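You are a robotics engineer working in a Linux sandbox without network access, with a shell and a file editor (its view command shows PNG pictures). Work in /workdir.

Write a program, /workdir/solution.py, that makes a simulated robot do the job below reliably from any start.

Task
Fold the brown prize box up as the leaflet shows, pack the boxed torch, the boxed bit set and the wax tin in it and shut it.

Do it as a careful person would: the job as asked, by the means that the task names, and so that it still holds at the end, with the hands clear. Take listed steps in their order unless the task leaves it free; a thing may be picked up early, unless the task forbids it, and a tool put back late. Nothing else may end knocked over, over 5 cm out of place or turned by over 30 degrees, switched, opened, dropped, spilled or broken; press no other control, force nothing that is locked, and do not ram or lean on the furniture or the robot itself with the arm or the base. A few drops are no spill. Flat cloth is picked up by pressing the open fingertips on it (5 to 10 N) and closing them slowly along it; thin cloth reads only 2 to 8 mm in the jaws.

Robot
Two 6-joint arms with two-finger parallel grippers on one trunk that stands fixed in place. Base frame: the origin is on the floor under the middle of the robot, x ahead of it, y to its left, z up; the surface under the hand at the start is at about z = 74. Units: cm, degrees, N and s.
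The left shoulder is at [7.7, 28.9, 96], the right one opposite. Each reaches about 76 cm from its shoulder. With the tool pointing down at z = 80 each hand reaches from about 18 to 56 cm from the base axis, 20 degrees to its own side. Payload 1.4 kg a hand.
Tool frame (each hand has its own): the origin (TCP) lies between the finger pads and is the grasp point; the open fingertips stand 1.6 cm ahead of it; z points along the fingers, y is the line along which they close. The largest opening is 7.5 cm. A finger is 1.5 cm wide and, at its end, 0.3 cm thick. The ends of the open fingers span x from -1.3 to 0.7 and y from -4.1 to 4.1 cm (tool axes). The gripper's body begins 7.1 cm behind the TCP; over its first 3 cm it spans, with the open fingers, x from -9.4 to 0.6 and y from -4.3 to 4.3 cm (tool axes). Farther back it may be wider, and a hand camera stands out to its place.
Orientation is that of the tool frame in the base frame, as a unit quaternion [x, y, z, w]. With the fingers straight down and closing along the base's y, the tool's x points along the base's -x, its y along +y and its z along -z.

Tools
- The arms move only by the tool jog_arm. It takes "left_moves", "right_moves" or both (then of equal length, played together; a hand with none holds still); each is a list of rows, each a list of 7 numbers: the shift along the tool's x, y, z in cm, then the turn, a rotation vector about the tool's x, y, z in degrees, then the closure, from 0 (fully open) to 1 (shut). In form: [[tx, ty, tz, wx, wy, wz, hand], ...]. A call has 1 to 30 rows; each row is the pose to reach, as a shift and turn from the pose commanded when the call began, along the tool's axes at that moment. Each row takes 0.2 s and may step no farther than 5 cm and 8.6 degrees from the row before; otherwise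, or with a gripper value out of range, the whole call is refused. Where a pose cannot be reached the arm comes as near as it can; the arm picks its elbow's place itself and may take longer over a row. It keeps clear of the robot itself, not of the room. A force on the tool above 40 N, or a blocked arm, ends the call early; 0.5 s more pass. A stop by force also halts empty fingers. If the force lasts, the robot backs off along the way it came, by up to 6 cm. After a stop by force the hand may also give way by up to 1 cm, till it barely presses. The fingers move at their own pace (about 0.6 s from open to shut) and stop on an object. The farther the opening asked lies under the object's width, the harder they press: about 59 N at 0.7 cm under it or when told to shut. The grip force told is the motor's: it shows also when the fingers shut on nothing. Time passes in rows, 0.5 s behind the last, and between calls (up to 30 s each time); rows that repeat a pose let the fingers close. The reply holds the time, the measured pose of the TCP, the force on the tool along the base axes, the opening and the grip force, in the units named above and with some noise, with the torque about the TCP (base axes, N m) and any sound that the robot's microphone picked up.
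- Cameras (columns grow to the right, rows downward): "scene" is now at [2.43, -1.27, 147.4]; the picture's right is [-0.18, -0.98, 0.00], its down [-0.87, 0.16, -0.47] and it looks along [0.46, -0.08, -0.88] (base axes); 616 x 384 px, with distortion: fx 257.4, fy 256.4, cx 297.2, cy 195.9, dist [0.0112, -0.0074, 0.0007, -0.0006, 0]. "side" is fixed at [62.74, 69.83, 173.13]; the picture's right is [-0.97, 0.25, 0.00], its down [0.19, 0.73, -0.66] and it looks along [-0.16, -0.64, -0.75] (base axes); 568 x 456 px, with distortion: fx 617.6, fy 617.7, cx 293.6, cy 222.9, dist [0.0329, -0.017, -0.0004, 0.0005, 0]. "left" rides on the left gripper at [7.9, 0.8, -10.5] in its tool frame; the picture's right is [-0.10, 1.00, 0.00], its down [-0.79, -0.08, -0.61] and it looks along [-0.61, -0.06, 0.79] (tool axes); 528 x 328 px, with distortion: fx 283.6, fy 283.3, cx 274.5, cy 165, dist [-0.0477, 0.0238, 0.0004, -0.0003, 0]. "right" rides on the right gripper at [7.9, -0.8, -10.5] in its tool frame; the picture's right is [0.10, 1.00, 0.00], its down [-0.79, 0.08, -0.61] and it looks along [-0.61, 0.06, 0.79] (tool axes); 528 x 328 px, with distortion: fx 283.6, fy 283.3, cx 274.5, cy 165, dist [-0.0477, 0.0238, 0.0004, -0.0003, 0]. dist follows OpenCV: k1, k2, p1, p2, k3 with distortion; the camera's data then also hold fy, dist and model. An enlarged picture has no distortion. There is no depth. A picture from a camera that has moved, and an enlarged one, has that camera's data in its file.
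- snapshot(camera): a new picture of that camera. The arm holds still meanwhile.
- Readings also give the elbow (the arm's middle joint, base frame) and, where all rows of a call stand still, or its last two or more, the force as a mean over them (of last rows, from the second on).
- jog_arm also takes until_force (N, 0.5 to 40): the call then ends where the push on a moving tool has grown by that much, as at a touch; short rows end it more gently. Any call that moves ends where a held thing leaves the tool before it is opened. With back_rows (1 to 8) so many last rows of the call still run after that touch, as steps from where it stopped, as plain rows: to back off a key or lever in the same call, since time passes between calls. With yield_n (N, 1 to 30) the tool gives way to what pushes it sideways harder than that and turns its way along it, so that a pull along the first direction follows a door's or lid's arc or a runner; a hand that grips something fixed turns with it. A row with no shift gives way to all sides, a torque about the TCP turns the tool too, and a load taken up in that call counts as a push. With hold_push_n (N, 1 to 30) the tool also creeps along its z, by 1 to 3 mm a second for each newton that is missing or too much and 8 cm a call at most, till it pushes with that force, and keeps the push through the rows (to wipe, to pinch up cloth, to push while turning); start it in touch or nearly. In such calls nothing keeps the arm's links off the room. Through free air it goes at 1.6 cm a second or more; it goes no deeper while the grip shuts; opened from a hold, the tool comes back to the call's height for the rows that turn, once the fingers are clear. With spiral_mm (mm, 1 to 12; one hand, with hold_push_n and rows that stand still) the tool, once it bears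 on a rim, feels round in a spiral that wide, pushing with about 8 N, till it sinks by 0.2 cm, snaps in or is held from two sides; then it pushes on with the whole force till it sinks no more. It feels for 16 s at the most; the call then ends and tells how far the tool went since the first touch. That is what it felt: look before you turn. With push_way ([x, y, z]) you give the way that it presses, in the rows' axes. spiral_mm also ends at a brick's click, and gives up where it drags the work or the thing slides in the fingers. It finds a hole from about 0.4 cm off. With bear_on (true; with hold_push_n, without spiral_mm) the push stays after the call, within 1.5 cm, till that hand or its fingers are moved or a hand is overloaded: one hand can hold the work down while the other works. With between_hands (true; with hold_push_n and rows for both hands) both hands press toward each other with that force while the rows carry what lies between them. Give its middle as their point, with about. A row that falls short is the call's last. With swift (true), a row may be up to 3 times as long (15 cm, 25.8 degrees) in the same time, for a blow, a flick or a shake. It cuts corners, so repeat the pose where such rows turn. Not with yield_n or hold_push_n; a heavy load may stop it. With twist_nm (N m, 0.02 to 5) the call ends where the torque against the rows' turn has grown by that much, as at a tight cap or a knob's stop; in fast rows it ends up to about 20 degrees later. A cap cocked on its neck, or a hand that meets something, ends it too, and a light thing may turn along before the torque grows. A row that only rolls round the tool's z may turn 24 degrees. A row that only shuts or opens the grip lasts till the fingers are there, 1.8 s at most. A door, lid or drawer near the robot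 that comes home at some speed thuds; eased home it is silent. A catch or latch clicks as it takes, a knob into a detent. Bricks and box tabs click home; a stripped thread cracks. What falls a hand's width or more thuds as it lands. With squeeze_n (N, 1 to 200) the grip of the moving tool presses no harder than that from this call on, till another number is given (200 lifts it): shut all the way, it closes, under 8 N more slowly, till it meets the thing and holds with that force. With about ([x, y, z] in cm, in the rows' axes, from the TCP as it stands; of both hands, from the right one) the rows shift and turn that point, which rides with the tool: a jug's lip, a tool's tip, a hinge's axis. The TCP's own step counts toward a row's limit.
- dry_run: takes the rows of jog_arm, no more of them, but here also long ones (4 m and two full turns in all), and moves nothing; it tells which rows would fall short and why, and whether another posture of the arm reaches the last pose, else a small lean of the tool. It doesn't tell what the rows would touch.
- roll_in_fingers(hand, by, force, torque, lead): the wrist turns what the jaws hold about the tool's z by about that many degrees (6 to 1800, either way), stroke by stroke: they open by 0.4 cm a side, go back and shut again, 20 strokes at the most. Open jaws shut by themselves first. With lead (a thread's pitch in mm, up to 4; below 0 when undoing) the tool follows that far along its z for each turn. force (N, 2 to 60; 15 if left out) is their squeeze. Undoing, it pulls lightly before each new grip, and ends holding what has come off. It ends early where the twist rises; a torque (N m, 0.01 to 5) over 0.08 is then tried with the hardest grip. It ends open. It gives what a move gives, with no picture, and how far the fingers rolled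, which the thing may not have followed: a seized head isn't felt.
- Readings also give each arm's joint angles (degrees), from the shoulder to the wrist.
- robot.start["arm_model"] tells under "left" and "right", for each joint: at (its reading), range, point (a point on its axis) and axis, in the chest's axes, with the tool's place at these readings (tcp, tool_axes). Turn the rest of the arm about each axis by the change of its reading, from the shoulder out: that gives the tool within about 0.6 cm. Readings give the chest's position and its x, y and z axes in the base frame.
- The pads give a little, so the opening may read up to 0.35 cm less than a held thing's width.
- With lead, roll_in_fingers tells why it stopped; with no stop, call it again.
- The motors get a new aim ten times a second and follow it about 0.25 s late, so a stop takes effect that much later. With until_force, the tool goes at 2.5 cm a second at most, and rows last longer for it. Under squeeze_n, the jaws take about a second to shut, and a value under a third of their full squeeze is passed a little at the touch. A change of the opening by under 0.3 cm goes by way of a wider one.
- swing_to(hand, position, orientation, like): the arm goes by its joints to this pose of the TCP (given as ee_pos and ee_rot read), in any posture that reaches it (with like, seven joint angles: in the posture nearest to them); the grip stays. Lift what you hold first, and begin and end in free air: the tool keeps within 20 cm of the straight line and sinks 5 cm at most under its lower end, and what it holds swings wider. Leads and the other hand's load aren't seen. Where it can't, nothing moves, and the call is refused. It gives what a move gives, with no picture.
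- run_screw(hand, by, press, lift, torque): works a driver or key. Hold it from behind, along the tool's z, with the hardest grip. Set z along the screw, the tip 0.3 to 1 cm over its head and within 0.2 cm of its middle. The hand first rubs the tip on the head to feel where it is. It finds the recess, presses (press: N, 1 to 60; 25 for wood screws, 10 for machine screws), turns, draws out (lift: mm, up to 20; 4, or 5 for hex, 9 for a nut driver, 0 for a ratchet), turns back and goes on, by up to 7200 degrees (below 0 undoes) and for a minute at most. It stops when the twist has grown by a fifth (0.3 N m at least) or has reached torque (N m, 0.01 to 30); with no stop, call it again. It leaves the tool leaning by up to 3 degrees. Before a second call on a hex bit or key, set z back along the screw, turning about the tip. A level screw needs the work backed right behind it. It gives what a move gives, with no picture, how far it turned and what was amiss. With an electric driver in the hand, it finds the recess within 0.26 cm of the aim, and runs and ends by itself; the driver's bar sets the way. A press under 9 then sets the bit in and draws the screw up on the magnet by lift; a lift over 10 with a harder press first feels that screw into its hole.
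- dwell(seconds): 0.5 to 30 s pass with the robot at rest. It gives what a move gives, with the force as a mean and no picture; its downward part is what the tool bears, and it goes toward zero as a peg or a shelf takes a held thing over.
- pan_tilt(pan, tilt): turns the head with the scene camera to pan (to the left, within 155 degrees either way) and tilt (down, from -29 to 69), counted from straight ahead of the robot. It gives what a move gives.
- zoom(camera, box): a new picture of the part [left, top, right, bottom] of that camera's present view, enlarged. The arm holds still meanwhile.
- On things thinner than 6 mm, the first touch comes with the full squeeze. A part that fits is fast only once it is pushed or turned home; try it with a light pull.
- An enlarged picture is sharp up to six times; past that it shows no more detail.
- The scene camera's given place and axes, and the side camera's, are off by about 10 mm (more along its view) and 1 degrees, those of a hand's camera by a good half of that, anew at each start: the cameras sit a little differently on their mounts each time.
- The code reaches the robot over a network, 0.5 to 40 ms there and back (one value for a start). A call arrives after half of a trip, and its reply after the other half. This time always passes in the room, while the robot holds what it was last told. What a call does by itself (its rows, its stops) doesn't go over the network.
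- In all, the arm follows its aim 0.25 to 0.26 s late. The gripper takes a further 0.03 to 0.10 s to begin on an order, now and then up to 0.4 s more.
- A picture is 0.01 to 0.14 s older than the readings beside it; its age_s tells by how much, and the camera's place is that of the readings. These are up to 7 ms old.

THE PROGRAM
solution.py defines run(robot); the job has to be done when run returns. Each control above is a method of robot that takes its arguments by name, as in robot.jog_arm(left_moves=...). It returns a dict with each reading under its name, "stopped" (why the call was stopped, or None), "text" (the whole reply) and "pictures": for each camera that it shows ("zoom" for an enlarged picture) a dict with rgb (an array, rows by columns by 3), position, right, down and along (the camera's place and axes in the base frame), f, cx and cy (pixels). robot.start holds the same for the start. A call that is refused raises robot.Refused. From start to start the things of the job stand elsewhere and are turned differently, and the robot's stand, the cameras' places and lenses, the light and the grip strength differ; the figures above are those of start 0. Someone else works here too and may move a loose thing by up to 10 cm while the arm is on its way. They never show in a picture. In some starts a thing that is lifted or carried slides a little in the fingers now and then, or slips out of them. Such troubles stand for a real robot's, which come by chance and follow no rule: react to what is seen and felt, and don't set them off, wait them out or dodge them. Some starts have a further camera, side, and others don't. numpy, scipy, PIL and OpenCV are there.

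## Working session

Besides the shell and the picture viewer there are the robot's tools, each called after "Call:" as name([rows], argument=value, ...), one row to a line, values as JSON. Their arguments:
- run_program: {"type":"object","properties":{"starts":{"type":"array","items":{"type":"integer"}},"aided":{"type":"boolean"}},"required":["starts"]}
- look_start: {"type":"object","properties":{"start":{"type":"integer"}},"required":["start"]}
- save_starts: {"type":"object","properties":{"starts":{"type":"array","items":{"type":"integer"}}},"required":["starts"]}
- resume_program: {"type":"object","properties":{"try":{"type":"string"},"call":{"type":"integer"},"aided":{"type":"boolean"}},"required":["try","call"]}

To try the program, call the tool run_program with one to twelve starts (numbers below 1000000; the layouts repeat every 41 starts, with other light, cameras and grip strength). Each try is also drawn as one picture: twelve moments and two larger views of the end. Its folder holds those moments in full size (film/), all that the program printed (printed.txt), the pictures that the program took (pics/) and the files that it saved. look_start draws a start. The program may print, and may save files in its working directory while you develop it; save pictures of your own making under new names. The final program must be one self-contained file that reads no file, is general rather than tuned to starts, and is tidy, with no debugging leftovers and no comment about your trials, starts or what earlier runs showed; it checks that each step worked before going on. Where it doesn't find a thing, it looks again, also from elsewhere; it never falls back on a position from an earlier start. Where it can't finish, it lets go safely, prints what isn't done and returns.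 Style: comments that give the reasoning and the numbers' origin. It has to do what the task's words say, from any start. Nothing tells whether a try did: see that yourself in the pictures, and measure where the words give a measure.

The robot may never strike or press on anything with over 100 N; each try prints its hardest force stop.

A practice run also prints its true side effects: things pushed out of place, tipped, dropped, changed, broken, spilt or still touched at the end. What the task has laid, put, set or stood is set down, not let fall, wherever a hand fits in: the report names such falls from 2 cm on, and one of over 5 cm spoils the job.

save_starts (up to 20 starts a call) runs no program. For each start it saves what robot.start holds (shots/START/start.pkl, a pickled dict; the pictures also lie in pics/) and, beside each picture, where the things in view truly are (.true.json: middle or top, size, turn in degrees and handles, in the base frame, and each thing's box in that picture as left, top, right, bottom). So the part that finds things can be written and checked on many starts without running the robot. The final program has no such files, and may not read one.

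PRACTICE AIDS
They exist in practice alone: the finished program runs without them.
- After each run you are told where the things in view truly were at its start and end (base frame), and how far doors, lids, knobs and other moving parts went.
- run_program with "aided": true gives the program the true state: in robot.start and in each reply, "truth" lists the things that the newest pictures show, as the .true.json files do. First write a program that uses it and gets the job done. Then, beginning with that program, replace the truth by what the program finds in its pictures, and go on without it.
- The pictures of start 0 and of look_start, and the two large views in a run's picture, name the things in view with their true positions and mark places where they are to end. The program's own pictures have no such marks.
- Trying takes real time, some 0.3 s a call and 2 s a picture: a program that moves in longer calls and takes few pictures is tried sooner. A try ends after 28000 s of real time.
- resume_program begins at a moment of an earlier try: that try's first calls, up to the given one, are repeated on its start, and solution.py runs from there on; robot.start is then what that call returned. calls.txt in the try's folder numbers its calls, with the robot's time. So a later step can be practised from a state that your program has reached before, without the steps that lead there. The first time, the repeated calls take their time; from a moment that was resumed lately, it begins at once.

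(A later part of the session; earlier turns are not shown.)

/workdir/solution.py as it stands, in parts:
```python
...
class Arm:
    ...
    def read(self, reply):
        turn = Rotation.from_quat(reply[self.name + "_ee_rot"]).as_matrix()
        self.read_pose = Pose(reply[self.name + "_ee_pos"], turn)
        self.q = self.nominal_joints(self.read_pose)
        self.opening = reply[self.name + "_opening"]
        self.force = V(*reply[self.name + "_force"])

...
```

```bash
cd /workdir && cat dev/harness.py && cat dev/x.py && cat build.sh && wc -l src/*
```

```text
# ================================================================== development harness
import pickle, glob, os, traceback, time as _time
np.set_printoptions(precision=2, suppress=True, linewidth=170)
import builtins
LOG=None
def print(*a,**k):
    builtins.print(*a,**{**k,"flush":True},file=LOG)
real_run=run
class Spy:
    def __init__(s, robot):
        s._r=robot; s.start=robot.start; s.Refused=robot.Refused; s.n=0; s.t=robot.start.get('time',0); s.truth={}; s.fresh=[]; s.note(robot.start)
    def note(s,r):
        s.t=r.get('time',s.t); s.last=r
        if r.get('truth'):
            s.fresh=r['truth']
            if not hasattr(s,'rich') or sum(t['name'].endswith(('side','front wall','back wall')) for t in s.fresh)>1: s.rich=s.fresh
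            for t in r['truth']: s.truth[t['name']]=t
    def __getattr__(s,name):
        f=getattr(s._r,name)
        def call(**k):
            r=f(**k); s.n+=1; s.note(r)
            if name in('jog_arm','dwell','swing_to'):
                for l in r['text'].split('\n'):
                    if not l.startswith(('time','left_','right_','chest','head pan','left joints allow','right joints allow','stops so far')): print(f'  >>[{s.n}]',l[:150])
            return r
        return call
def short(n): return ''.join(w[0] for w in n[16:].split()).upper()
def angles(spy):
    return ' '.join(f"{short(t['name'])}={t['now']:.0f}" for t in sorted(spy.fresh,key=lambda t:t['name']) if 'now' in t and abs(t['now'])>0.5 and t['name'].startswith('brown'))+' '+' '.join(f"box{t['centre']} {t['yaw']} {t['tilt']}" for t in spy.fresh if t['name']=='brown prize box')
def enc(o):
    if isinstance(o,View): return ('__obj__','View',enc({k:(v if k!='rgb' else v.shape) for k,v in vars(o).items() if k in('rgb','pose','focal','centre','dist','cast')}))
    if type(o).__module__==Pose.__module__ and hasattr(o,'__dict__'): return ('__obj__',type(o).__name__,enc(vars(o)))
    if isinstance(o,dict): return {k:enc(v) for k,v in o.items()}
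    if isinstance(o,list): return [enc(v) for v in o]
    if type(o) is tuple: return tuple(enc(v) for v in o)
    if isinstance(o,np.ndarray): return o.copy()
    return o
def dec(o):
    if type(o) is tuple and len(o)==3 and isinstance(o[0],str) and o[0]=='__obj__':
        x=object.__new__(globals()[o[1]]); x.__dict__.update(dec(o[2]))
        if o[1]=='View' and type(x.rgb) is tuple: x.rgb=np.zeros(x.rgb,np.uint8)
        return x
    if isinstance(o,dict): return {k:dec(v) for k,v in o.items()}
    if isinstance(o,list): return [dec(v) for v in o]
    if type(o) is tuple: return tuple(dec(v) for v in o)
    return o
STATES={}
def keep(job):
    r=job.robot; STATES[r.n]=dict(n=r.n,t=r.t,truth=dict(r.truth),key=[*job.arms['left'].read_pose.p,*job.arms['right'].read_pose.p],state=enc({k:v for k,v in vars(job).items() if k not in('robot','last_look')}))
def mark(job,name):
    keep(job); print(f'== {name}: call {job.robot.n} t {job.robot.t}')
def load_state(cls,robot,d):
    if isinstance(d,str): d=pickle.load(open(d,'rb'))
    job=object.__new__(cls); job.__dict__.update(dec(d['state'])); job.robot=robot; job._card=vars(job).get('card') or job._card; robot.n=d['n']; robot.truth={**d['truth'],**robot.truth}
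    if 'mock' in vars(robot._r):
        for h,a in job.arms.items(): robot._r.put(h,a.commanded.p,a.commanded.R)
    return job
def state_of(run,n):
    return pickle.load(open(glob.glob(f'/workdir/runs/{run:03d}_*/states.pkl')[0],'rb'))[n]
def resume(cls,robot):
    """find the logged state that matches robot.start"""
    if 'mock' in vars(robot._r): return load_state(cls,robot,state_of(*robot._r.at))
    key=V(*robot.start['left_ee_pos'],*robot.start['right_ee_pos'])
    for f in sorted(glob.glob('/workdir/runs/*/index.pkl'))[::-1]:
        hits=[n for n,t,k in pickle.load(open(f,'rb')) if -0.06<robot.start['time']-t<1.5 and abs(key-k).max()<0.15]
        if hits:
            print('resumed',f.split('/')[-2],hits[-1]); return load_state(cls,robot,pickle.load(open(f.replace('index','states'),'rb'))[hits[-1]])
    raise Exception('no state')
def run(robot):
    global LOG
    if not hasattr(robot,'mock') or 'mock' not in vars(robot): LOG=open('log.txt','w')
    robot=Spy(robot); t0=_time.time()
    try: script(robot)
    finally:
        pickle.dump(STATES,open('states.pkl','wb')); pickle.dump([(n,d['t'],d['key']) for n,d in STATES.items()],open('index.pkl','wb'))
        builtins.print(f'end call {robot.n} t {robot.t} cpu {_time.process_time():.0f}')
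def peek(job,tag,at=(0,0,2),w=40,cam='side'):
    if cam in HANDS: job.hand_view(cam)
    elif cam in job.lenses:
        L=job.lenses[cam]; P=job.card.pose@V(*at); c=L.project(P); size=V(*L.rgb.shape[1::-1]); h=size/size[0]*w/2*L.focal[0]/(L.pose.inv()@P)[2]
        c=np.clip(c,h,size-h); im=job.robot.zoom(camera=cam,box=[float(v) for v in (*(c-h),*(c+h))])["pictures"]["zoom"]["rgb"]; cv2.imwrite(f"peek_{job.robot.n:04d}.png",cv2.putText(im[...,::-1].copy(),str(job.robot.n),(4,22),0,0.8,(0,255,255),2))
    B=job.card.pose.inv(); keep(job)
    print(f'[{job.robot.n}]',tag,*[f"{h[0]}{(B@a.tip).p.round(1)}e{(B.R@(a.tip.p-a.target.p)).round(1)}o{a.opening:.1f}" for h,a in job.arms.items() if abs(a.aim-a.parked).max()>3 and (a.push[2]>-15 or a.opening>0.3)],brief(true_card(job.robot.truth.values()),job.card) if job.robot.truth else '')
def true_box(job):
    t=job.robot.truth['brown prize box']; return on_table(*t['centre'][:2],t['yaw']-180)
def now(job,n): return job.robot.truth['brown prize box '+n]['now']
TN=lambda n:'brown prize box '+n.replace('near','right').replace('far','left').replace('wing','lid wing')
def true_card(things,old=None):
    T={t['name']:t for t in things}; ang=dict(old.angles) if old else {}
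    ang.update({n:T[TN(n)]['now'] for n in PANELS if TN(n) in T})
    c=Card(Pose(),ang); src=[];dst=[]
    for n,p in PANELS.items():
        k='brown prize box' if n=='floor' else TN(n)
        if k in T and (n in('floor','near side','far side','front wall','back wall') or TN(p.parent) in T and n in('lid','near front ear','far front ear','near back ear','far back ear')): src.append((c.frame[n]@((p.low+p.high)/2))[:2]); dst.append(T[k]['centre'][:2])
    src=np.array(src);dst=np.array(dst); a=src-src.mean(0);b=dst-dst.mean(0)
    yaw=atan2((a[:,0]*b[:,1]-a[:,1]*b[:,0]).sum(),(a*b).sum()); p=dst.mean(0)-RZ(yaw)[:2,:2]@src.mean(0)
    return Card(on_table(*p,yaw),ang)
def brief(c,old=None): return f"({c.pose.p[0]:.1f},{c.pose.p[1]:.1f},{c.pose.yaw:.1f}) "+' '.join(f"{''.join(w[0] for w in n.split()) if 'wing' not in n else n[0]+'W'}={a:.0f}" for n,a in c.angles.items() if abs(a-(old.angles[n] if old else 0))>1.5)
VIEWS=[]
class Logged:
    def take(s,r):
        super().take(r); keep(s)
    @property
    def mock(s): return 'mock' in vars(s.robot._r)
    def log_view(s,v,cam):
        if not s.mock:
            keep(s); pickle.dump(dict(n=s.robot.n,cam=cam,rgb=v.rgb,focal=v.focal,centre=v.centre,dist=v.dist,p=v.pose.p,R=v.pose.R,fresh=s.robot.fresh),open(f'view_{s.robot.n:04d}.pkl','wb'))
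        return v
    def head_view(s,*a,**k): return s.log_view(super().head_view(*a,**k),'scene')
    def hand_view(s,h): return s.log_view(super().hand_view(h),h)
    def peek(s,at=(0,0,3),w=36,cam='side'):
        if not s.mock: peek(s,'',at,w,cam)
    def note(s,tag,hand,*names):
        a=s.arms[hand]; print(f"{tag}:"+','.join(f"{s.robot.truth[TN(n)]['now']:.0f}" if TN(n) in s.robot.truth else '' for n in dict.fromkeys(names))+(f"/{a.opening:.1f}" if a.push[2]<-15 else 'e%.1f,%.1f'%tuple((s.card.crease[names[0]].R.T@(a.tip.p-a.target.p))[::2])),end=' ')
    def noted(s,best):
        B=s.card.pose.inv(); print('<%.2f'%best[0],*[f"{k.hand[0]}{(B@k.stops[1][0].p)[:2].round().astype(int)}z{(-10*B.R@k.stops[1][0].R[:,2])[:2].round().astype(int)}" for k in best[1:]],end='> ')
    def note_cal(s,arm,shots,offs): print('cal',arm.name,*['%d/%.1f'%(len(o),np.sqrt(np.mean(o**2))) for o in offs],arm.errors[:9].round(1))
    def note_fit(s,m): print('fit%.0f'%m,end=' ')
    def note_gain(s,g): print('gain%.1f'%g*int(g>0.3),end=' ')
    def note_grip(s,item,seen,arm): print('grip',arm.opening,seen and (seen.p-item.pose.p)[:2].round(1),end=' ')
    def note_trouble(s,e): print('TROUBLE',type(e).__name__,str(e)[:120]); s.summary+='!'+type(e).__name__[0]; s.peek()
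    def note_step(s,what,goal=None):
        keep(s); print(f'#{s.robot.n}',what.replace(' the',''),brief(Card(goal)) if goal else '',end=' ')
        s.summary+=' '+what[:2]+''.join(w[0] for w in what.split()[2:]).upper()
    summary=''
    def observe(s,*g):
        super().observe(*g); print(f'\n   => [{s.robot.n} {s.robot.t:.0f}s]',brief(s.card,g[-1]),end=' ')
        if s.robot.truth:
            c=Card(true_card(s.robot.rich,s.card).pose,true_card(s.robot.truth.values(),s.card).angles)
            if not hasattr(s,'fix'): s.fix=s.card.pose@c.pose.inv()
            print('T',brief(Card(s.fix@c.pose,c.angles),s.card),end=' ')
        if 40<s.card.lid_turn<80: print(*[(s.card.pose.inv()@i.pose).p[:2].round(1) for i in s.items],end='')
        print(); keep(s)
def true_items(job):
    for it in job.items:
        t=job.robot.truth.get(it.name)
        if t: it.pose=job.fix@Pose(t['centre'],RZ(t['yaw']))
def upgrade(job):
    job.card=Card(job.box); job.backdrop=job.box@Pose((15.7,0,0)); job.fix=job.box@true_card(job.robot.truth.values()).pose.inv()
    job.items=[i.at(None) for i in ITEMS]; true_items(job)
    for a in job.arms.values(): a.push=np.zeros(6); a.parked=V(a.side*25,-20,112,70,0,0)
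def tight(job):
    L=job.lenses['side']; uv=L.project(job.card.corners); size=V(*L.rgb.shape[1::-1])
    return [float(v) for v in (*np.clip(uv.min(0)-8,0,size),*np.clip(uv.max(0)+8,0,size))]
class Dev(Logged,Job): pass
def script(robot):
    if robot.start['time']>1:
        job=resume(Dev,robot); job.tries=Counter(); job.wary=False; job.summary=''; job.survey=lambda:None
    else: job=Dev(robot)
    try:
        job.survey(); vars(job).pop('survey',0); print('room',job.leaflet.p,job.leaflet.yaw,job.table_edge.p,job.table_edge.yaw,job.wall,job.clutter); job.work(); job.summary+=' DONE'
    except (Trouble,robot.Refused) as e: job.summary+=' GAVE UP '+str(e); job.let_go()
    finally: builtins.print(job.summary)
MOST_TRIES=3
#!/bin/bash
# usage: build.sh [dev script]   (no argument: final program)
cd /workdir
if [ -z "$1" ]; then cat src/*.py | grep -vE '^\s*self\.(note[a-z_]*|peek)\(' > solution.py; else cat src/*.py dev/harness.py $1 > solution.py; fi
   133 src/10_geom.py
   178 src/20_arm.py
   126 src/25_card.py
   142 src/30_vision.py
   193 src/35_track.py
   227 src/40_rig.py
   278 src/60_plan.py
   161 src/65_survey.py
   580 src/70_fold.py
    97 src/80_pack.py
   163 src/90_job.py
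  2278 total
```

```bash
cd /workdir && sed -i 's/        super().take(r); keep(s)$/        super().take(r); keep(s); return r/' dev/harness.py && cat src/40_rig.py src/90_job.py
```

```text
# ------------------------------------------------------------------ moving

# Balls (x, y, z, radius) about the fingertips that cover a hand, measured on pictures:
# first both fingers, then camera, stalk, motor, plug and the plate that carries the fingers.
FINGER = [(0, -0.4, 0.4), (0, -1.5, 0.55), (-1.3, -1.5, 0.55), (0, -3, 0.6), (-1.4, -3, 0.6), (-2.8, -3, 0.6),
          (-0.3, -5, 0.9), (-2.5, -5, 0.8), (-4.8, -5, 0.7), (-0.6, -7.3, 1.3), (-4, -7.3, 1.2), (-8.3, -7.4, 1.2)]
FINGER_BALLS = 2 * len(FINGER)
HAND_BALLS = np.array(
    [(x, side * (radius - 0.25), z, radius) for side in (-1, 1) for x, z, radius in FINGER]
    + [(7.9, 0, -12.4, 2.1), (4.5, 0, -13, 1.0), (1.5, 0, -13.5, 1.0), (-4.4, 0, -12.5, 3.2), (-4.4, 0, -16, 3.2),
       (-8.3, 0, -12.3, 2.2)] + [(x, y, -9.5, 1.7) for x in (-0.6, -4.4, -8.2) for y in (-3.1, 0, 3.1)])
ARM_GAP = 2.0       # the robot, reckoning without the calibration, refuses to bring its arms nearer
ROW_LIMIT = V(4.9, 8.5)


def arm_balls(arm, q, opening, errors=None):
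    """Balls that cover hand, wrist and forearm."""
    errors = arm.errors if errors is None else errors
    joints, axis, tcp = arm.links(q + errors[:6])
    hand = HAND_BALLS[:, :3].copy()
    hand[:FINGER_BALLS, 1] += np.sign(hand[:FINGER_BALLS, 1]) * opening / 2
    centres = [(tcp @ TIP) @ hand, [joints[3], joints[3] + 4.5 * axis, joints[3] + 7 * axis],
               np.linspace(joints[2], joints[1], 7)]
    return np.c_[arm.stand(errors) @ np.vstack(centres), np.r_[HAND_BALLS[:, 3], 3.4, 3.4, 4.8, [3.8] * 7]]


def stop(pose, opening=None, force=(0, 0, 0), at=None):
    """A place on a path: fingertip pose, opening, and the force to exert at the point `at`."""
    arm = np.zeros(3) if at is None else at - pose.p
    return pose, opening, np.r_[force, np.cross(arm, force)]


def jog_row(start, pose, opening):
    step = start.inv() @ pose
    return np.r_[step.p, to_rotvec(step.R), np.clip(1 - opening / FULL_OPENING, 0, 1)].tolist()


def in_step(paths):
    """The hands' paths row by row, the shorter one drawn out so that they end together."""
    count = max(len(path) for path in paths.values())
    return [{hand: path[k * len(path) // count] for hand, path in paths.items()} for k in range(count)]


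class Rig:
    """The robot, moved and seen in true coordinates."""

    def __init__(self, robot):
        self.robot = robot
        self.arms = {hand: Arm(hand, robot.start) for hand in HANDS}
        self.lenses = {name: View(picture, camera_pose(picture)) for name, picture in robot.start["pictures"].items()}
        self.head_fix = Pose()          # from the head camera's given pose to its true one
        self.clicked = False

    def take(self, reply):
        for arm in self.arms.values():
            arm.read(reply)
        self.clicked |= bool(re.search(r"heard: .*click", reply["text"]))
        return reply

    def in_small_steps(self, rows, limit=ROW_LIMIT):
        steps = [{hand: (self.arms[hand].commanded, None) for hand in rows[0]}]
        for row in rows:
            last = steps[-1]
            parts = int(np.max([last[hand][0].gap(row[hand][0]) / limit for hand in row])) + 1
            steps += [{hand: (last[hand][0].toward(pose, share), opening) for hand, (pose, opening) in row.items()}
                      for share in np.arange(1, parts + 1) / parts]
        return steps[1:]

    def play(self, paths, carrying=False, **options):
        """Run joint paths {hand: [(joints, opening, push), ...]} together, a row each. Returns why
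        the robot stopped or fell short, or None."""
        if min(joint_margin(q) for path in paths.values() for q, *_ in path) < 1.0:
            raise Trouble("a pose is out of reach")
        rows = [{hand: (self.arms[hand].lead(q, push), opening) for hand, (q, opening, push) in aims.items()}
                for aims in in_step(paths)]
        # Card that only passes between the fingers, or the jolt with which a meant push begins,
        # is no reason to give a stroke up.
        harmless = [] if carrying else ["left the tool"] * 4
        harmless += ["passed its limit"] * any(push.any() for path in paths.values() for *_, push in path)
        while rows:
            rows, moves = self.in_small_steps(rows), {}
            for hand in rows[0]:
                arm, (poses, openings) = self.arms[hand], zip(*(row[hand] for row in rows[:30]))
                # The robot makes a change under 0.3 cm by way of a wider opening, which would let the card go.
                if abs(V(*openings) - arm.asked_opening).max() < 0.32:
                    openings = [arm.asked_opening] * len(poses)
                moves[hand + "_moves"] = [jog_row(arm.commanded, *row) for row in zip(poses, openings)]
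                arm.commanded, arm.asked_opening = poses[-1], openings[-1]
            try:
                reply = self.take(self.robot.jog_arm(**moves, **options))
                why = reply["stopped"] or ("out of reach" if "out of reach" in reply["text"] else None)
            except self.robot.Refused as refusal:
                why = str(refusal)
            if not why:
                rows = rows[30:]
            elif excuse := next((words for words in harmless if words in why), None):
                harmless.remove(excuse)
                still = {hand: (arm.commanded, arm.asked_opening) for hand, arm in self.arms.items()}
                rows = [{**still, **row} for row in rows[int(re.search(r"\d+", why + " 1")[0]) - 1:] or rows[-1:]]
                for arm in self.arms.values():          # a stop ends the push of both hands
                    arm.commanded, arm.lost = arm.read_pose, True
                    if arm.asked_opening and abs(arm.opening - arm.asked_opening) < 0.3:
                        arm.asked_opening = arm.opening
                for hand in HANDS:
                    self.realign(hand)
                rows[:1] = self.in_small_steps(rows[:1], V(0.5, 2))         # taken up with a jolt, it would slip
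            else:
                self.start_afresh()
                return why
        return None

    def dry_run(self, rows):
        """The hands that the robot would not let follow these rows of {hand: joints}."""
        moves = {}
        for hand in rows[0]:
            arm = self.arms[hand]
            moves[hand + "_moves"] = [jog_row(arm.commanded, arm.nominal_pose(row[hand]), 4) for row in rows]
        text = self.robot.dry_run(**moves)["text"]
        return [hand for hand in HANDS if hand + " hand would fall short" in text]

    def line(self, hand, stops, speed=10):
        """A joint path along straight lines through fingertip poses, at `speed` cm/s.
        Bare poses will do as stops."""
        arm = self.arms[hand]
        here, opening, push, path = arm.target, arm.asked_opening, arm.push, []
        for place in stops:
            there, wanted, load = stop(place) if isinstance(place, Pose) else place
            wanted = opening if wanted is None else wanted
            distance, angle = here.gap(there)
            distance = max(distance, abs(wanted - opening) / 2)
            rows = int(max(distance / min(0.2 * speed, 3), angle / min(6, 1.5 * speed),
                           abs(load - push)[:3].max() / 3.6)) + 1
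            for share in np.arange(1, rows + 1) / rows:
                path.append((arm.joints_for(here.toward(there, share)), opening + share * (wanted - opening),
                             push + share * (load - push)))
            here, opening, push = there, wanted, load
        return path

    def through(self, hand, postures, opening):
        """A path through these joint angles on which all joints turn evenly, easing in and out."""
        arm, path = self.arms[hand], []
        for start, end in zip([arm.aim] + postures, postures):
            poses = [arm.nominal_pose(q) for q in np.linspace(start, end, 5)]
            distance, angle = np.max([a.gap(b) for a, b in zip(poses, poses[1:])], 0) * 4
            rows = int(max(distance / 4.2, angle / 7.2)) + 1
            for share in np.minimum((np.arange(rows + 1) + 0.4) / rows, 1):
                path.append((start + share * (end - start), opening, np.zeros(6)))
        return path

    def run(self, paths, **options):
        why = self.play(paths, **options)
        if why:
            raise Trouble("a move was stopped (%s)" % why)

    def go(self, hand, *stops, speed=10, **options):
        self.run({hand: self.line(hand, stops, speed)}, **options)

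    def above_aim(self, hand):
        """How far the fingertips are held up above their aim."""
        return self.arms[hand].tip.p[2] - self.arms[hand].target.p[2]

    def withdraw(self, hand, height, opening):
        """Stop pressing, wherever the hand has got to, and lift it; a stretched arm also draws it in."""
        arm = self.arms[hand]
        arm.aim = in_range(arm.q)
        self.play({hand: [(arm.aim, opening, share * arm.push) for share in (0.7, 0.4, 0.1, 0, 0)]}, squeeze_n=200)
        clear = arm.tip.shifted(V(0, 0, height))
        if arm.margin(arm.joints_for(clear)) < 2:
            clear = clear.shifted(0.4 * height * unit((arm.foot - clear.p) * V(1, 1, 0)))
        self.play({hand: [(in_range(q), *rest) for q, *rest in self.line(hand, [clear], 6)]})

    def realign(self, hand):
        """A stop shifts the pose that the robot counts rows from by an untold amount.
        A move to a pose given outright makes it known again."""
        arm = self.arms[hand]
        if arm.lost:
            with suppress(self.robot.Refused):
                reply = self.robot.swing_to(hand=hand, position=arm.commanded.p.tolist(),
                                            orientation=Rotation.from_matrix(arm.commanded.R).as_quat().tolist())
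                arm.lost = False
                if self.take(reply)["stopped"]:
                    arm.resync()

    def start_afresh(self):
        """After a stop, go on from where the hands now are."""
        for hand, arm in self.arms.items():
            arm.resync()
            self.realign(hand)

    def wait(self, seconds):
        if self.take(self.robot.dwell(seconds=seconds))["stopped"]:
            self.start_afresh()

    def settle(self, *hands, tolerance=0.1):
        """Trim the command until the hands, in free air, are where they should be."""
        for _ in range(3):
            off = [self.arms[hand] for hand in hands
                   if self.arms[hand].tip.gap(self.arms[hand].target)[0] > tolerance]
            if not off:
                return
            for arm in off:
                miss = arm.aim - arm.link_angles
                overshot = (miss * arm.heading < 0) & (abs(miss) > 0.12)
                arm.heading = np.where(overshot, np.sign(miss), arm.heading)
                arm.trim = np.clip(arm.trim + np.where(overshot, 0, miss), -1, 1)
            self.play({arm.name: [(arm.aim, arm.asked_opening, arm.push)] for arm in off})

    def hand_view(self, hand):
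        arm = self.arms[hand]
        picture = self.robot.snapshot(camera=hand)["pictures"][hand]
        return View(picture, arm.true_camera(arm.link_angles, arm.errors))

    def head_view(self, points=None, margin=3):
        """The head camera's whole picture, or the part with these points and a margin, enlarged."""
        if points is None:
            picture = self.robot.snapshot(camera="scene")["pictures"]["scene"]
            self.lenses["scene"] = View(picture, camera_pose(picture))
        else:
            lens = self.lenses["scene"]
            pose, size = self.head_fix @ lens.pose, V(*lens.rgb.shape[1::-1])
            uv = lens.project(points, pose)
            extent = np.ptp(uv, axis=0) + 2 * margin * lens.focal / (pose.inv() @ points)[:, 2].mean()
            half = size / 2 * np.clip((extent / size).max(), 1 / 6, 1)
            centre = np.clip((uv.min(0) + uv.max(0)) / 2, half, size - half)
            picture = self.robot.zoom(camera="scene", box=np.r_[centre - half, centre + half].tolist())["pictures"]["zoom"]
        return View(picture, self.head_fix @ camera_pose(picture))


# ------------------------------------------------------------------ the job

MOST_TRIES = 6
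# Poses of the box (x, y, turn) to choose from, and those at which both arms have the most room
# before and after the front wall is rolled.
BOX_POSES = V(*product(np.arange(26, 50, 1.5), np.arange(-22, -1, 1.5), range(-24, 29, 4)))
HANDIEST = {False: V(38, -10, -3), True: V(35.5, -7, 14)}


def carried(points, poses, back=False):
    """Points of the box frame as they lie with the box at each of these poses, or the other way round."""
    flat, origins, turns = points[:, :2] @ (1, 1j), poses[:, :2] @ (1, 1j), np.exp(1j * np.radians(poses[:, 2]))
    flat = (flat[:, None] - origins) / turns if back else flat[:, None] * turns + origins
    return np.stack([flat.real, flat.imag, 0 * flat.real], -1)


class Job(Packer):
    def __init__(self, robot):
        super().__init__(robot)
        self.tries = Counter()

    def awkwardness(self, poses):
        """A cost for having the box at each of these poses."""
        card, shape = self.card, Card(Pose(), self.card.angles)
        # The table must lie under the fingers that pin the floor and that lift the near flaps.
        supported = [(-7, -4, 0), (-7, 3, 0)]
        supported += [(-13.5, 0, 0)] * int(card.angles["near side"] < 45)
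        supported += [(-12.5, -19, 0)] * int(card.rolled and card.angles["near wing"] < 45)
        overhang = -(self.table_edge.inv() @ carried(V(*supported), poses))[..., 0].min(0)
        leaflet = -(self.leaflet.inv() @ carried(shape.corners, poses))[..., 0].max(0)
        items = np.full(len(poses), 9.0)
        for item, share in product([item for item in self.items if not item.packed], (0.5, 1)):
            rim = carried(item.pose @ item.rim, share * poses + (1 - share) * V(*card.pose.p[:2], card.pose.yaw), back=True)
            gaps = shape.distance(rim.reshape(-1, 3), ["floor", *ROLLED]).reshape(rim.shape[:2])
            if not card.rolled:         # a finger has to get in before the inner wall's edge
                gaps = np.minimum(gaps, np.linalg.norm(rim - V(0, 17.5, 0), axis=2) - 1.2)
            items = np.minimum(items, gaps.min(0) + 2 * (1 - share))
        lacks = V(overhang / 0.6, (5.5 - leaflet) / 2, (2.5 - leaflet) / 0.3, (1.8 - items) / 0.3)
        return (((poses - HANDIEST[card.rolled]) / V(4, 4, 8)) ** 2).sum(1) + (np.maximum(lacks, 0) ** 2).sum(0)

    def better_pose(self, do, cramped):
        """The handiest pose of the box at which a rehearsal finds a way to do the step, if that
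        is worth the move or the arms are too cramped where it now lies."""
        real = self.card
        *costs, present = self.awkwardness(np.vstack([BOX_POSES, V(*real.pose.p[:2], real.pose.yaw)]))
        failed = [real.pose] if cramped else []
        try:
            for k in np.argsort(costs):
                if len(failed) > 12 or (costs[k] > present - 2 and not cramped):
                    break
                pose = on_table(*BOX_POSES[k])
                if not any((pose.gap(tried) < V(2.5, 7)).all() for tried in failed):
                    self.card, self.rehearsing = Card(pose, real.angles), True
                    with suppress(Trouble):
                        do()
                    failed.append(pose)
        except Ready:
            return self.card.pose
        finally:
            self.card, self.rehearsing = real, False
        return None

    def let_go(self):
        """From wherever a stroke broke off: stop pressing, free the fingers and lift them clear."""
        for hand, arm in sorted(self.arms.items(), key=lambda pair: -pair[1].push[2]):      # the pinning hand last
            if arm.tip.p[2] < TABLE + 20:
                self.withdraw(hand, 7, min(arm.opening + 1.5, FULL_OPENING))

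    def flap_step(self, name, most):
        """Lift a flap until the jaws can take it, then bend it over."""
        angle, extra = self.card.angles[name], 5 * self.tries["bend the " + name]
        if name in EARS or "side" in name and angle >= 45:
            return "bend the " + name, {name: 85}, lambda: self.turn_stroke(name, most)
        # Low angles are hard to see, and those of the far flaps read too small.
        doubt = 2 * max(self.tries["lift the " + name] - self.tries["bend the " + name], 0)
        doubt += min(angle, 4) * name.startswith("far")
        if lifts := sum(int(angle + doubt < least) for least in ((4, 9, 16) if "side" in name else (5, 16))):
            return "lift the " + name, {name: 24}, lambda: self.lift_stroke(name, lifts)
        return "bend the " + name, {name: 77}, lambda: self.clamp_stroke(name, min(most + extra, 150))

    def next_step(self):
        """The first thing on the leaflet that is still to do: its name, the angles that it
        should leave, and how to do it."""
        card, angles = self.card, self.card.angles

        def short(name, enough):
            return angles[name] < enough - 4 * self.tries["bend the " + name]

        if not card.rolled:
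            for side in SIDES:
                if short(side + " side", 80) and angles[side + " front ear"] < 25:
                    return self.flap_step(side + " side", 146)
            for name in "near front ear", "far front ear":
                if short(name, 72):
                    return self.flap_step(name, 147)
            if angles["wall top"] + angles["inner wall"] < 25:
                return "crease the inner wall", dict(zip(FRONT_CHAIN, (46, 4, 46))), self.crease_stroke
            if angles["front wall"] < 36:
                return "raise the front wall", {"front wall": 52}, self.raise_stroke
            return "roll the front wall", ROLLED, self.front_stroke
        if not self.clicked and self.tries["lock the tabs"] < 2:
            return "lock the tabs", dict(zip(FRONT_CHAIN, (52, 20, 70))), self.front_stroke
        for name in "near back ear", "far back ear":
            # An ear that stands short of about 80 degrees wedges the back wall down.
            if short(name, 77 + 4 * self.tries["lift the lid"] if card.lid_turn < 13 else 64) and card.lid_turn < 80:
                return self.flap_step(name, 150)
        if card.lid_turn < 13:
            for name, most, enough in ("near wing", 135, 62), ("far wing", 135, 62), ("lid flap", 150, 70):
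                if short(name, enough):
                    return self.flap_step(name, most)
            return "lift the lid", {"back wall": 18, "lid": 4}, self.lid_lift
        if card.lid_turn < 40:
            return "raise the back wall", {"back wall": 48, "lid": 7, "near back ear": 86, "far back ear": 86}, self.back_stroke
        for item in self.items:
            if card.lid_turn < 80 and not item.packed:
                return "pack the " + item.name, {}, lambda: self.pack_stroke(item)
        if card.lid_turn < 172 or min(angles[name] for name in (*WINGS, "lid flap")) < 50:
            return "shut the lid", SHUT, self.shut_stroke
        return None

    def attempt(self, do, outcome):
        """Do a step and see what came of it. Returns the trouble that it ran into, if any."""
        before, trouble = self.card, None
        try:
            do()
            self.card = self.card.bent(outcome)
        except (Trouble, self.robot.Refused) as error:
            trouble = error
            self.note_trouble(error)
            self.let_go()
        self.wary = not isinstance(trouble, Moved)          # a false alarm must not come again and again
        self.observe(self.card.bent(outcome), before)
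        return trouble

    def work(self):
        trouble, rounds = None, Counter()
        while step := self.next_step():
            what, outcome, do = step
            if self.tries[what] >= MOST_TRIES or rounds[what] >= 2 * MOST_TRIES:
                raise Trouble("could not " + what + (": %s" % trouble if trouble else ""))
            self.variety, self.demand = min(0.15 * self.tries[what], 0.4), 0 if rounds[what] < 2 else -2
            if goal := self.better_pose(do, isinstance(trouble, NoRoom)):
                self.note_step("move to", goal)
                self.attempt(lambda: (self.slide if self.card.rolled else self.drag)(goal), {})
            self.note_step(what)
            trouble = self.attempt(do, outcome)
            rounds[what] += 1
            self.tries[what] += not isinstance(trouble, (NoRoom, Moved))        # these come before anything is touched


def run(robot):
    job = Job(robot)
    try:
        job.survey()
        job.work()
        if not job.clicked:
            print("Not sure: the front wall stands, but its tabs were not heard to click.")
    except (Trouble, robot.Refused) as trouble:
        with suppress(Trouble, robot.Refused):
            job.let_go()
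        print("Not done, the box is not folded, packed and shut: %s." % trouble)
```

```bash
cd /workdir && bash build.sh dev/x.py && python -c "import ast;ast.parse(open('solution.py').read())" && grep -n "return r$" dev/harness.py
```

```text
26:            return r
103:        super().take(r); keep(s); return r
```

Call:
run_program(starts=[9], aided=true)

```text
start 9: the program ran to its end; ended at 214 s after 185 calls; force stops 0; side effects: none; picture: runs/085_start9/film.png
truly, at the start (base frame, cm): brown prize box middle [31.5, -35.4, 74.1], turned 131.0 degrees; boxed torch middle [65.2, -20.0, 75.3], turned -86.0 degrees; brown prize box inside top [31.4, -35.5, 74.3], turned 131.0 degrees; boxed bit set middle [53.9, -22.5, 75.0], turned 162.0 degrees; wax tin middle [41.9, -9.8, 75.0], turned 122.0 degrees; brown prize box back wall middle [24.2, -41.8, 74.1], turned to -0.0 degrees (shut 90.0, open 0.0); brown prize box right back ear middle [17.2, -33.7, 74.1], turned to 0.0 degrees (shut 90.0, open 0.0); brown prize box right side middle [24.4, -27.3, 74.1], turned to 0.0 degrees (shut 90.0, open 0.0); brown prize box lid middle [17.3, -47.9, 74.1], turned to 0.0 degrees (shut 90.0, open 0.0); brown prize box left back ear middle [31.3, -49.8, 74.1], turned to 0.0 degrees (shut 90.0, open 0.0); brown prize box front wall middle [38.8, -29.0, 74.1], turned to -0.0 degrees (shut 90.0, open 0.0); brown prize box left side middle [38.6, -43.4, 74.1], turned to 0.0 degrees (shut 90.0, open 0.0); brown prize box right front ear middle [31.9, -20.8, 74.1], turned to -0.0 degrees (shut 90.0, open 0.0); brown prize box wall top middle [40.6, -27.4, 74.1], turned to 0.0 degrees (shut 90.0, open 0.0); brown prize box left lid wing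 middle [23.5, -55.4, 74.1], turned to 0.0 degrees (shut 90.0, open 0.0); brown prize box inner wall middle [42.4, -25.8, 74.1], turned to 0.0 degrees (shut 90.0, open 0.0)
truly, at the end (base frame, cm): brown prize box middle [31.5, -35.4, 74.1], turned 131.0 degrees; boxed torch middle [65.2, -20.0, 75.3], turned -86.0 degrees; brown prize box inside top [31.4, -35.5, 74.3], turned 131.0 degrees; boxed bit set middle [53.9, -22.5, 75.0], turned 162.0 degrees; wax tin middle [41.9, -9.8, 75.0], turned 122.0 degrees; brown prize box back wall middle [24.2, -41.8, 74.1], turned to -0.0 degrees (shut 90.0, open 0.0); brown prize box right side middle [24.4, -27.3, 74.1], turned to 0.0 degrees (shut 90.0, open 0.0); brown prize box right back ear middle [17.2, -33.7, 74.1], turned to 0.0 degrees (shut 90.0, open 0.0); brown prize box front wall middle [38.8, -29.0, 74.1], turned to -0.0 degrees (shut 90.0, open 0.0); brown prize box lid middle [17.3, -47.9, 74.1], turned to 0.0 degrees (shut 90.0, open 0.0); brown prize box left side middle [38.6, -43.4, 74.1], turned to 0.0 degrees (shut 90.0, open 0.0); brown prize box left back ear middle [31.3, -49.8, 74.1], turned to 0.0 degrees (shut 90.0, open 0.0); brown prize box right front ear middle [31.9, -20.8, 74.1], turned to -0.0 degrees (shut 90.0, open 0.0); brown prize box wall top middle [40.6, -27.4, 74.1], turned to 0.0 degrees (shut 90.0, open 0.0); box leaflet middle [45.6, -54.5, 87.3], turned -139.0 degrees; brown prize box inner wall middle [42.4, -25.8, 74.1], turned to 0.0 degrees (shut 90.0, open 0.0)
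truly, parts that move: brown prize box back wall turns from 90 (shut) to 0 (open) degrees: -0 at the start, -0 to -0 on the way, -0 at the end; brown prize box right back ear turns from 90 (shut) to 0 (open) degrees: 0 at the start, 0 to 0 on the way, 0 at the end; brown prize box right side turns from 90 (shut) to 0 (open) degrees: 0 at the start, 0 to 0 on the way, 0 at the end; brown prize box lid turns from 90 (shut) to 0 (open) degrees: 0 at the start, 0 to 0 on the way, 0 at the end; brown prize box left back ear turns from 90 (shut) to 0 (open) degrees: 0 at the start, 0 to 0 on the way, 0 at the end; brown prize box front wall turns from 90 (shut) to 0 (open) degrees: -0 at the start, -0 to -0 on the way, -0 at the end; brown prize box left side turns from 90 (shut) to 0 (open) degrees: 0 at the start, 0 to 0 on the way, 0 at the end; brown prize box right front ear turns from 90 (shut) to 0 (open) degrees: -0 at the start, -0 to -0 on the way, -0 at the end
 mo!N liNS!M mo!N liNS!M mo!N liNS!M mo!N liNS!M mo!N liNS!M mo!N liNS!M GAVE UP could not lift the near side: the box has been moved
end call 185 t 213.0 cpu 45
```

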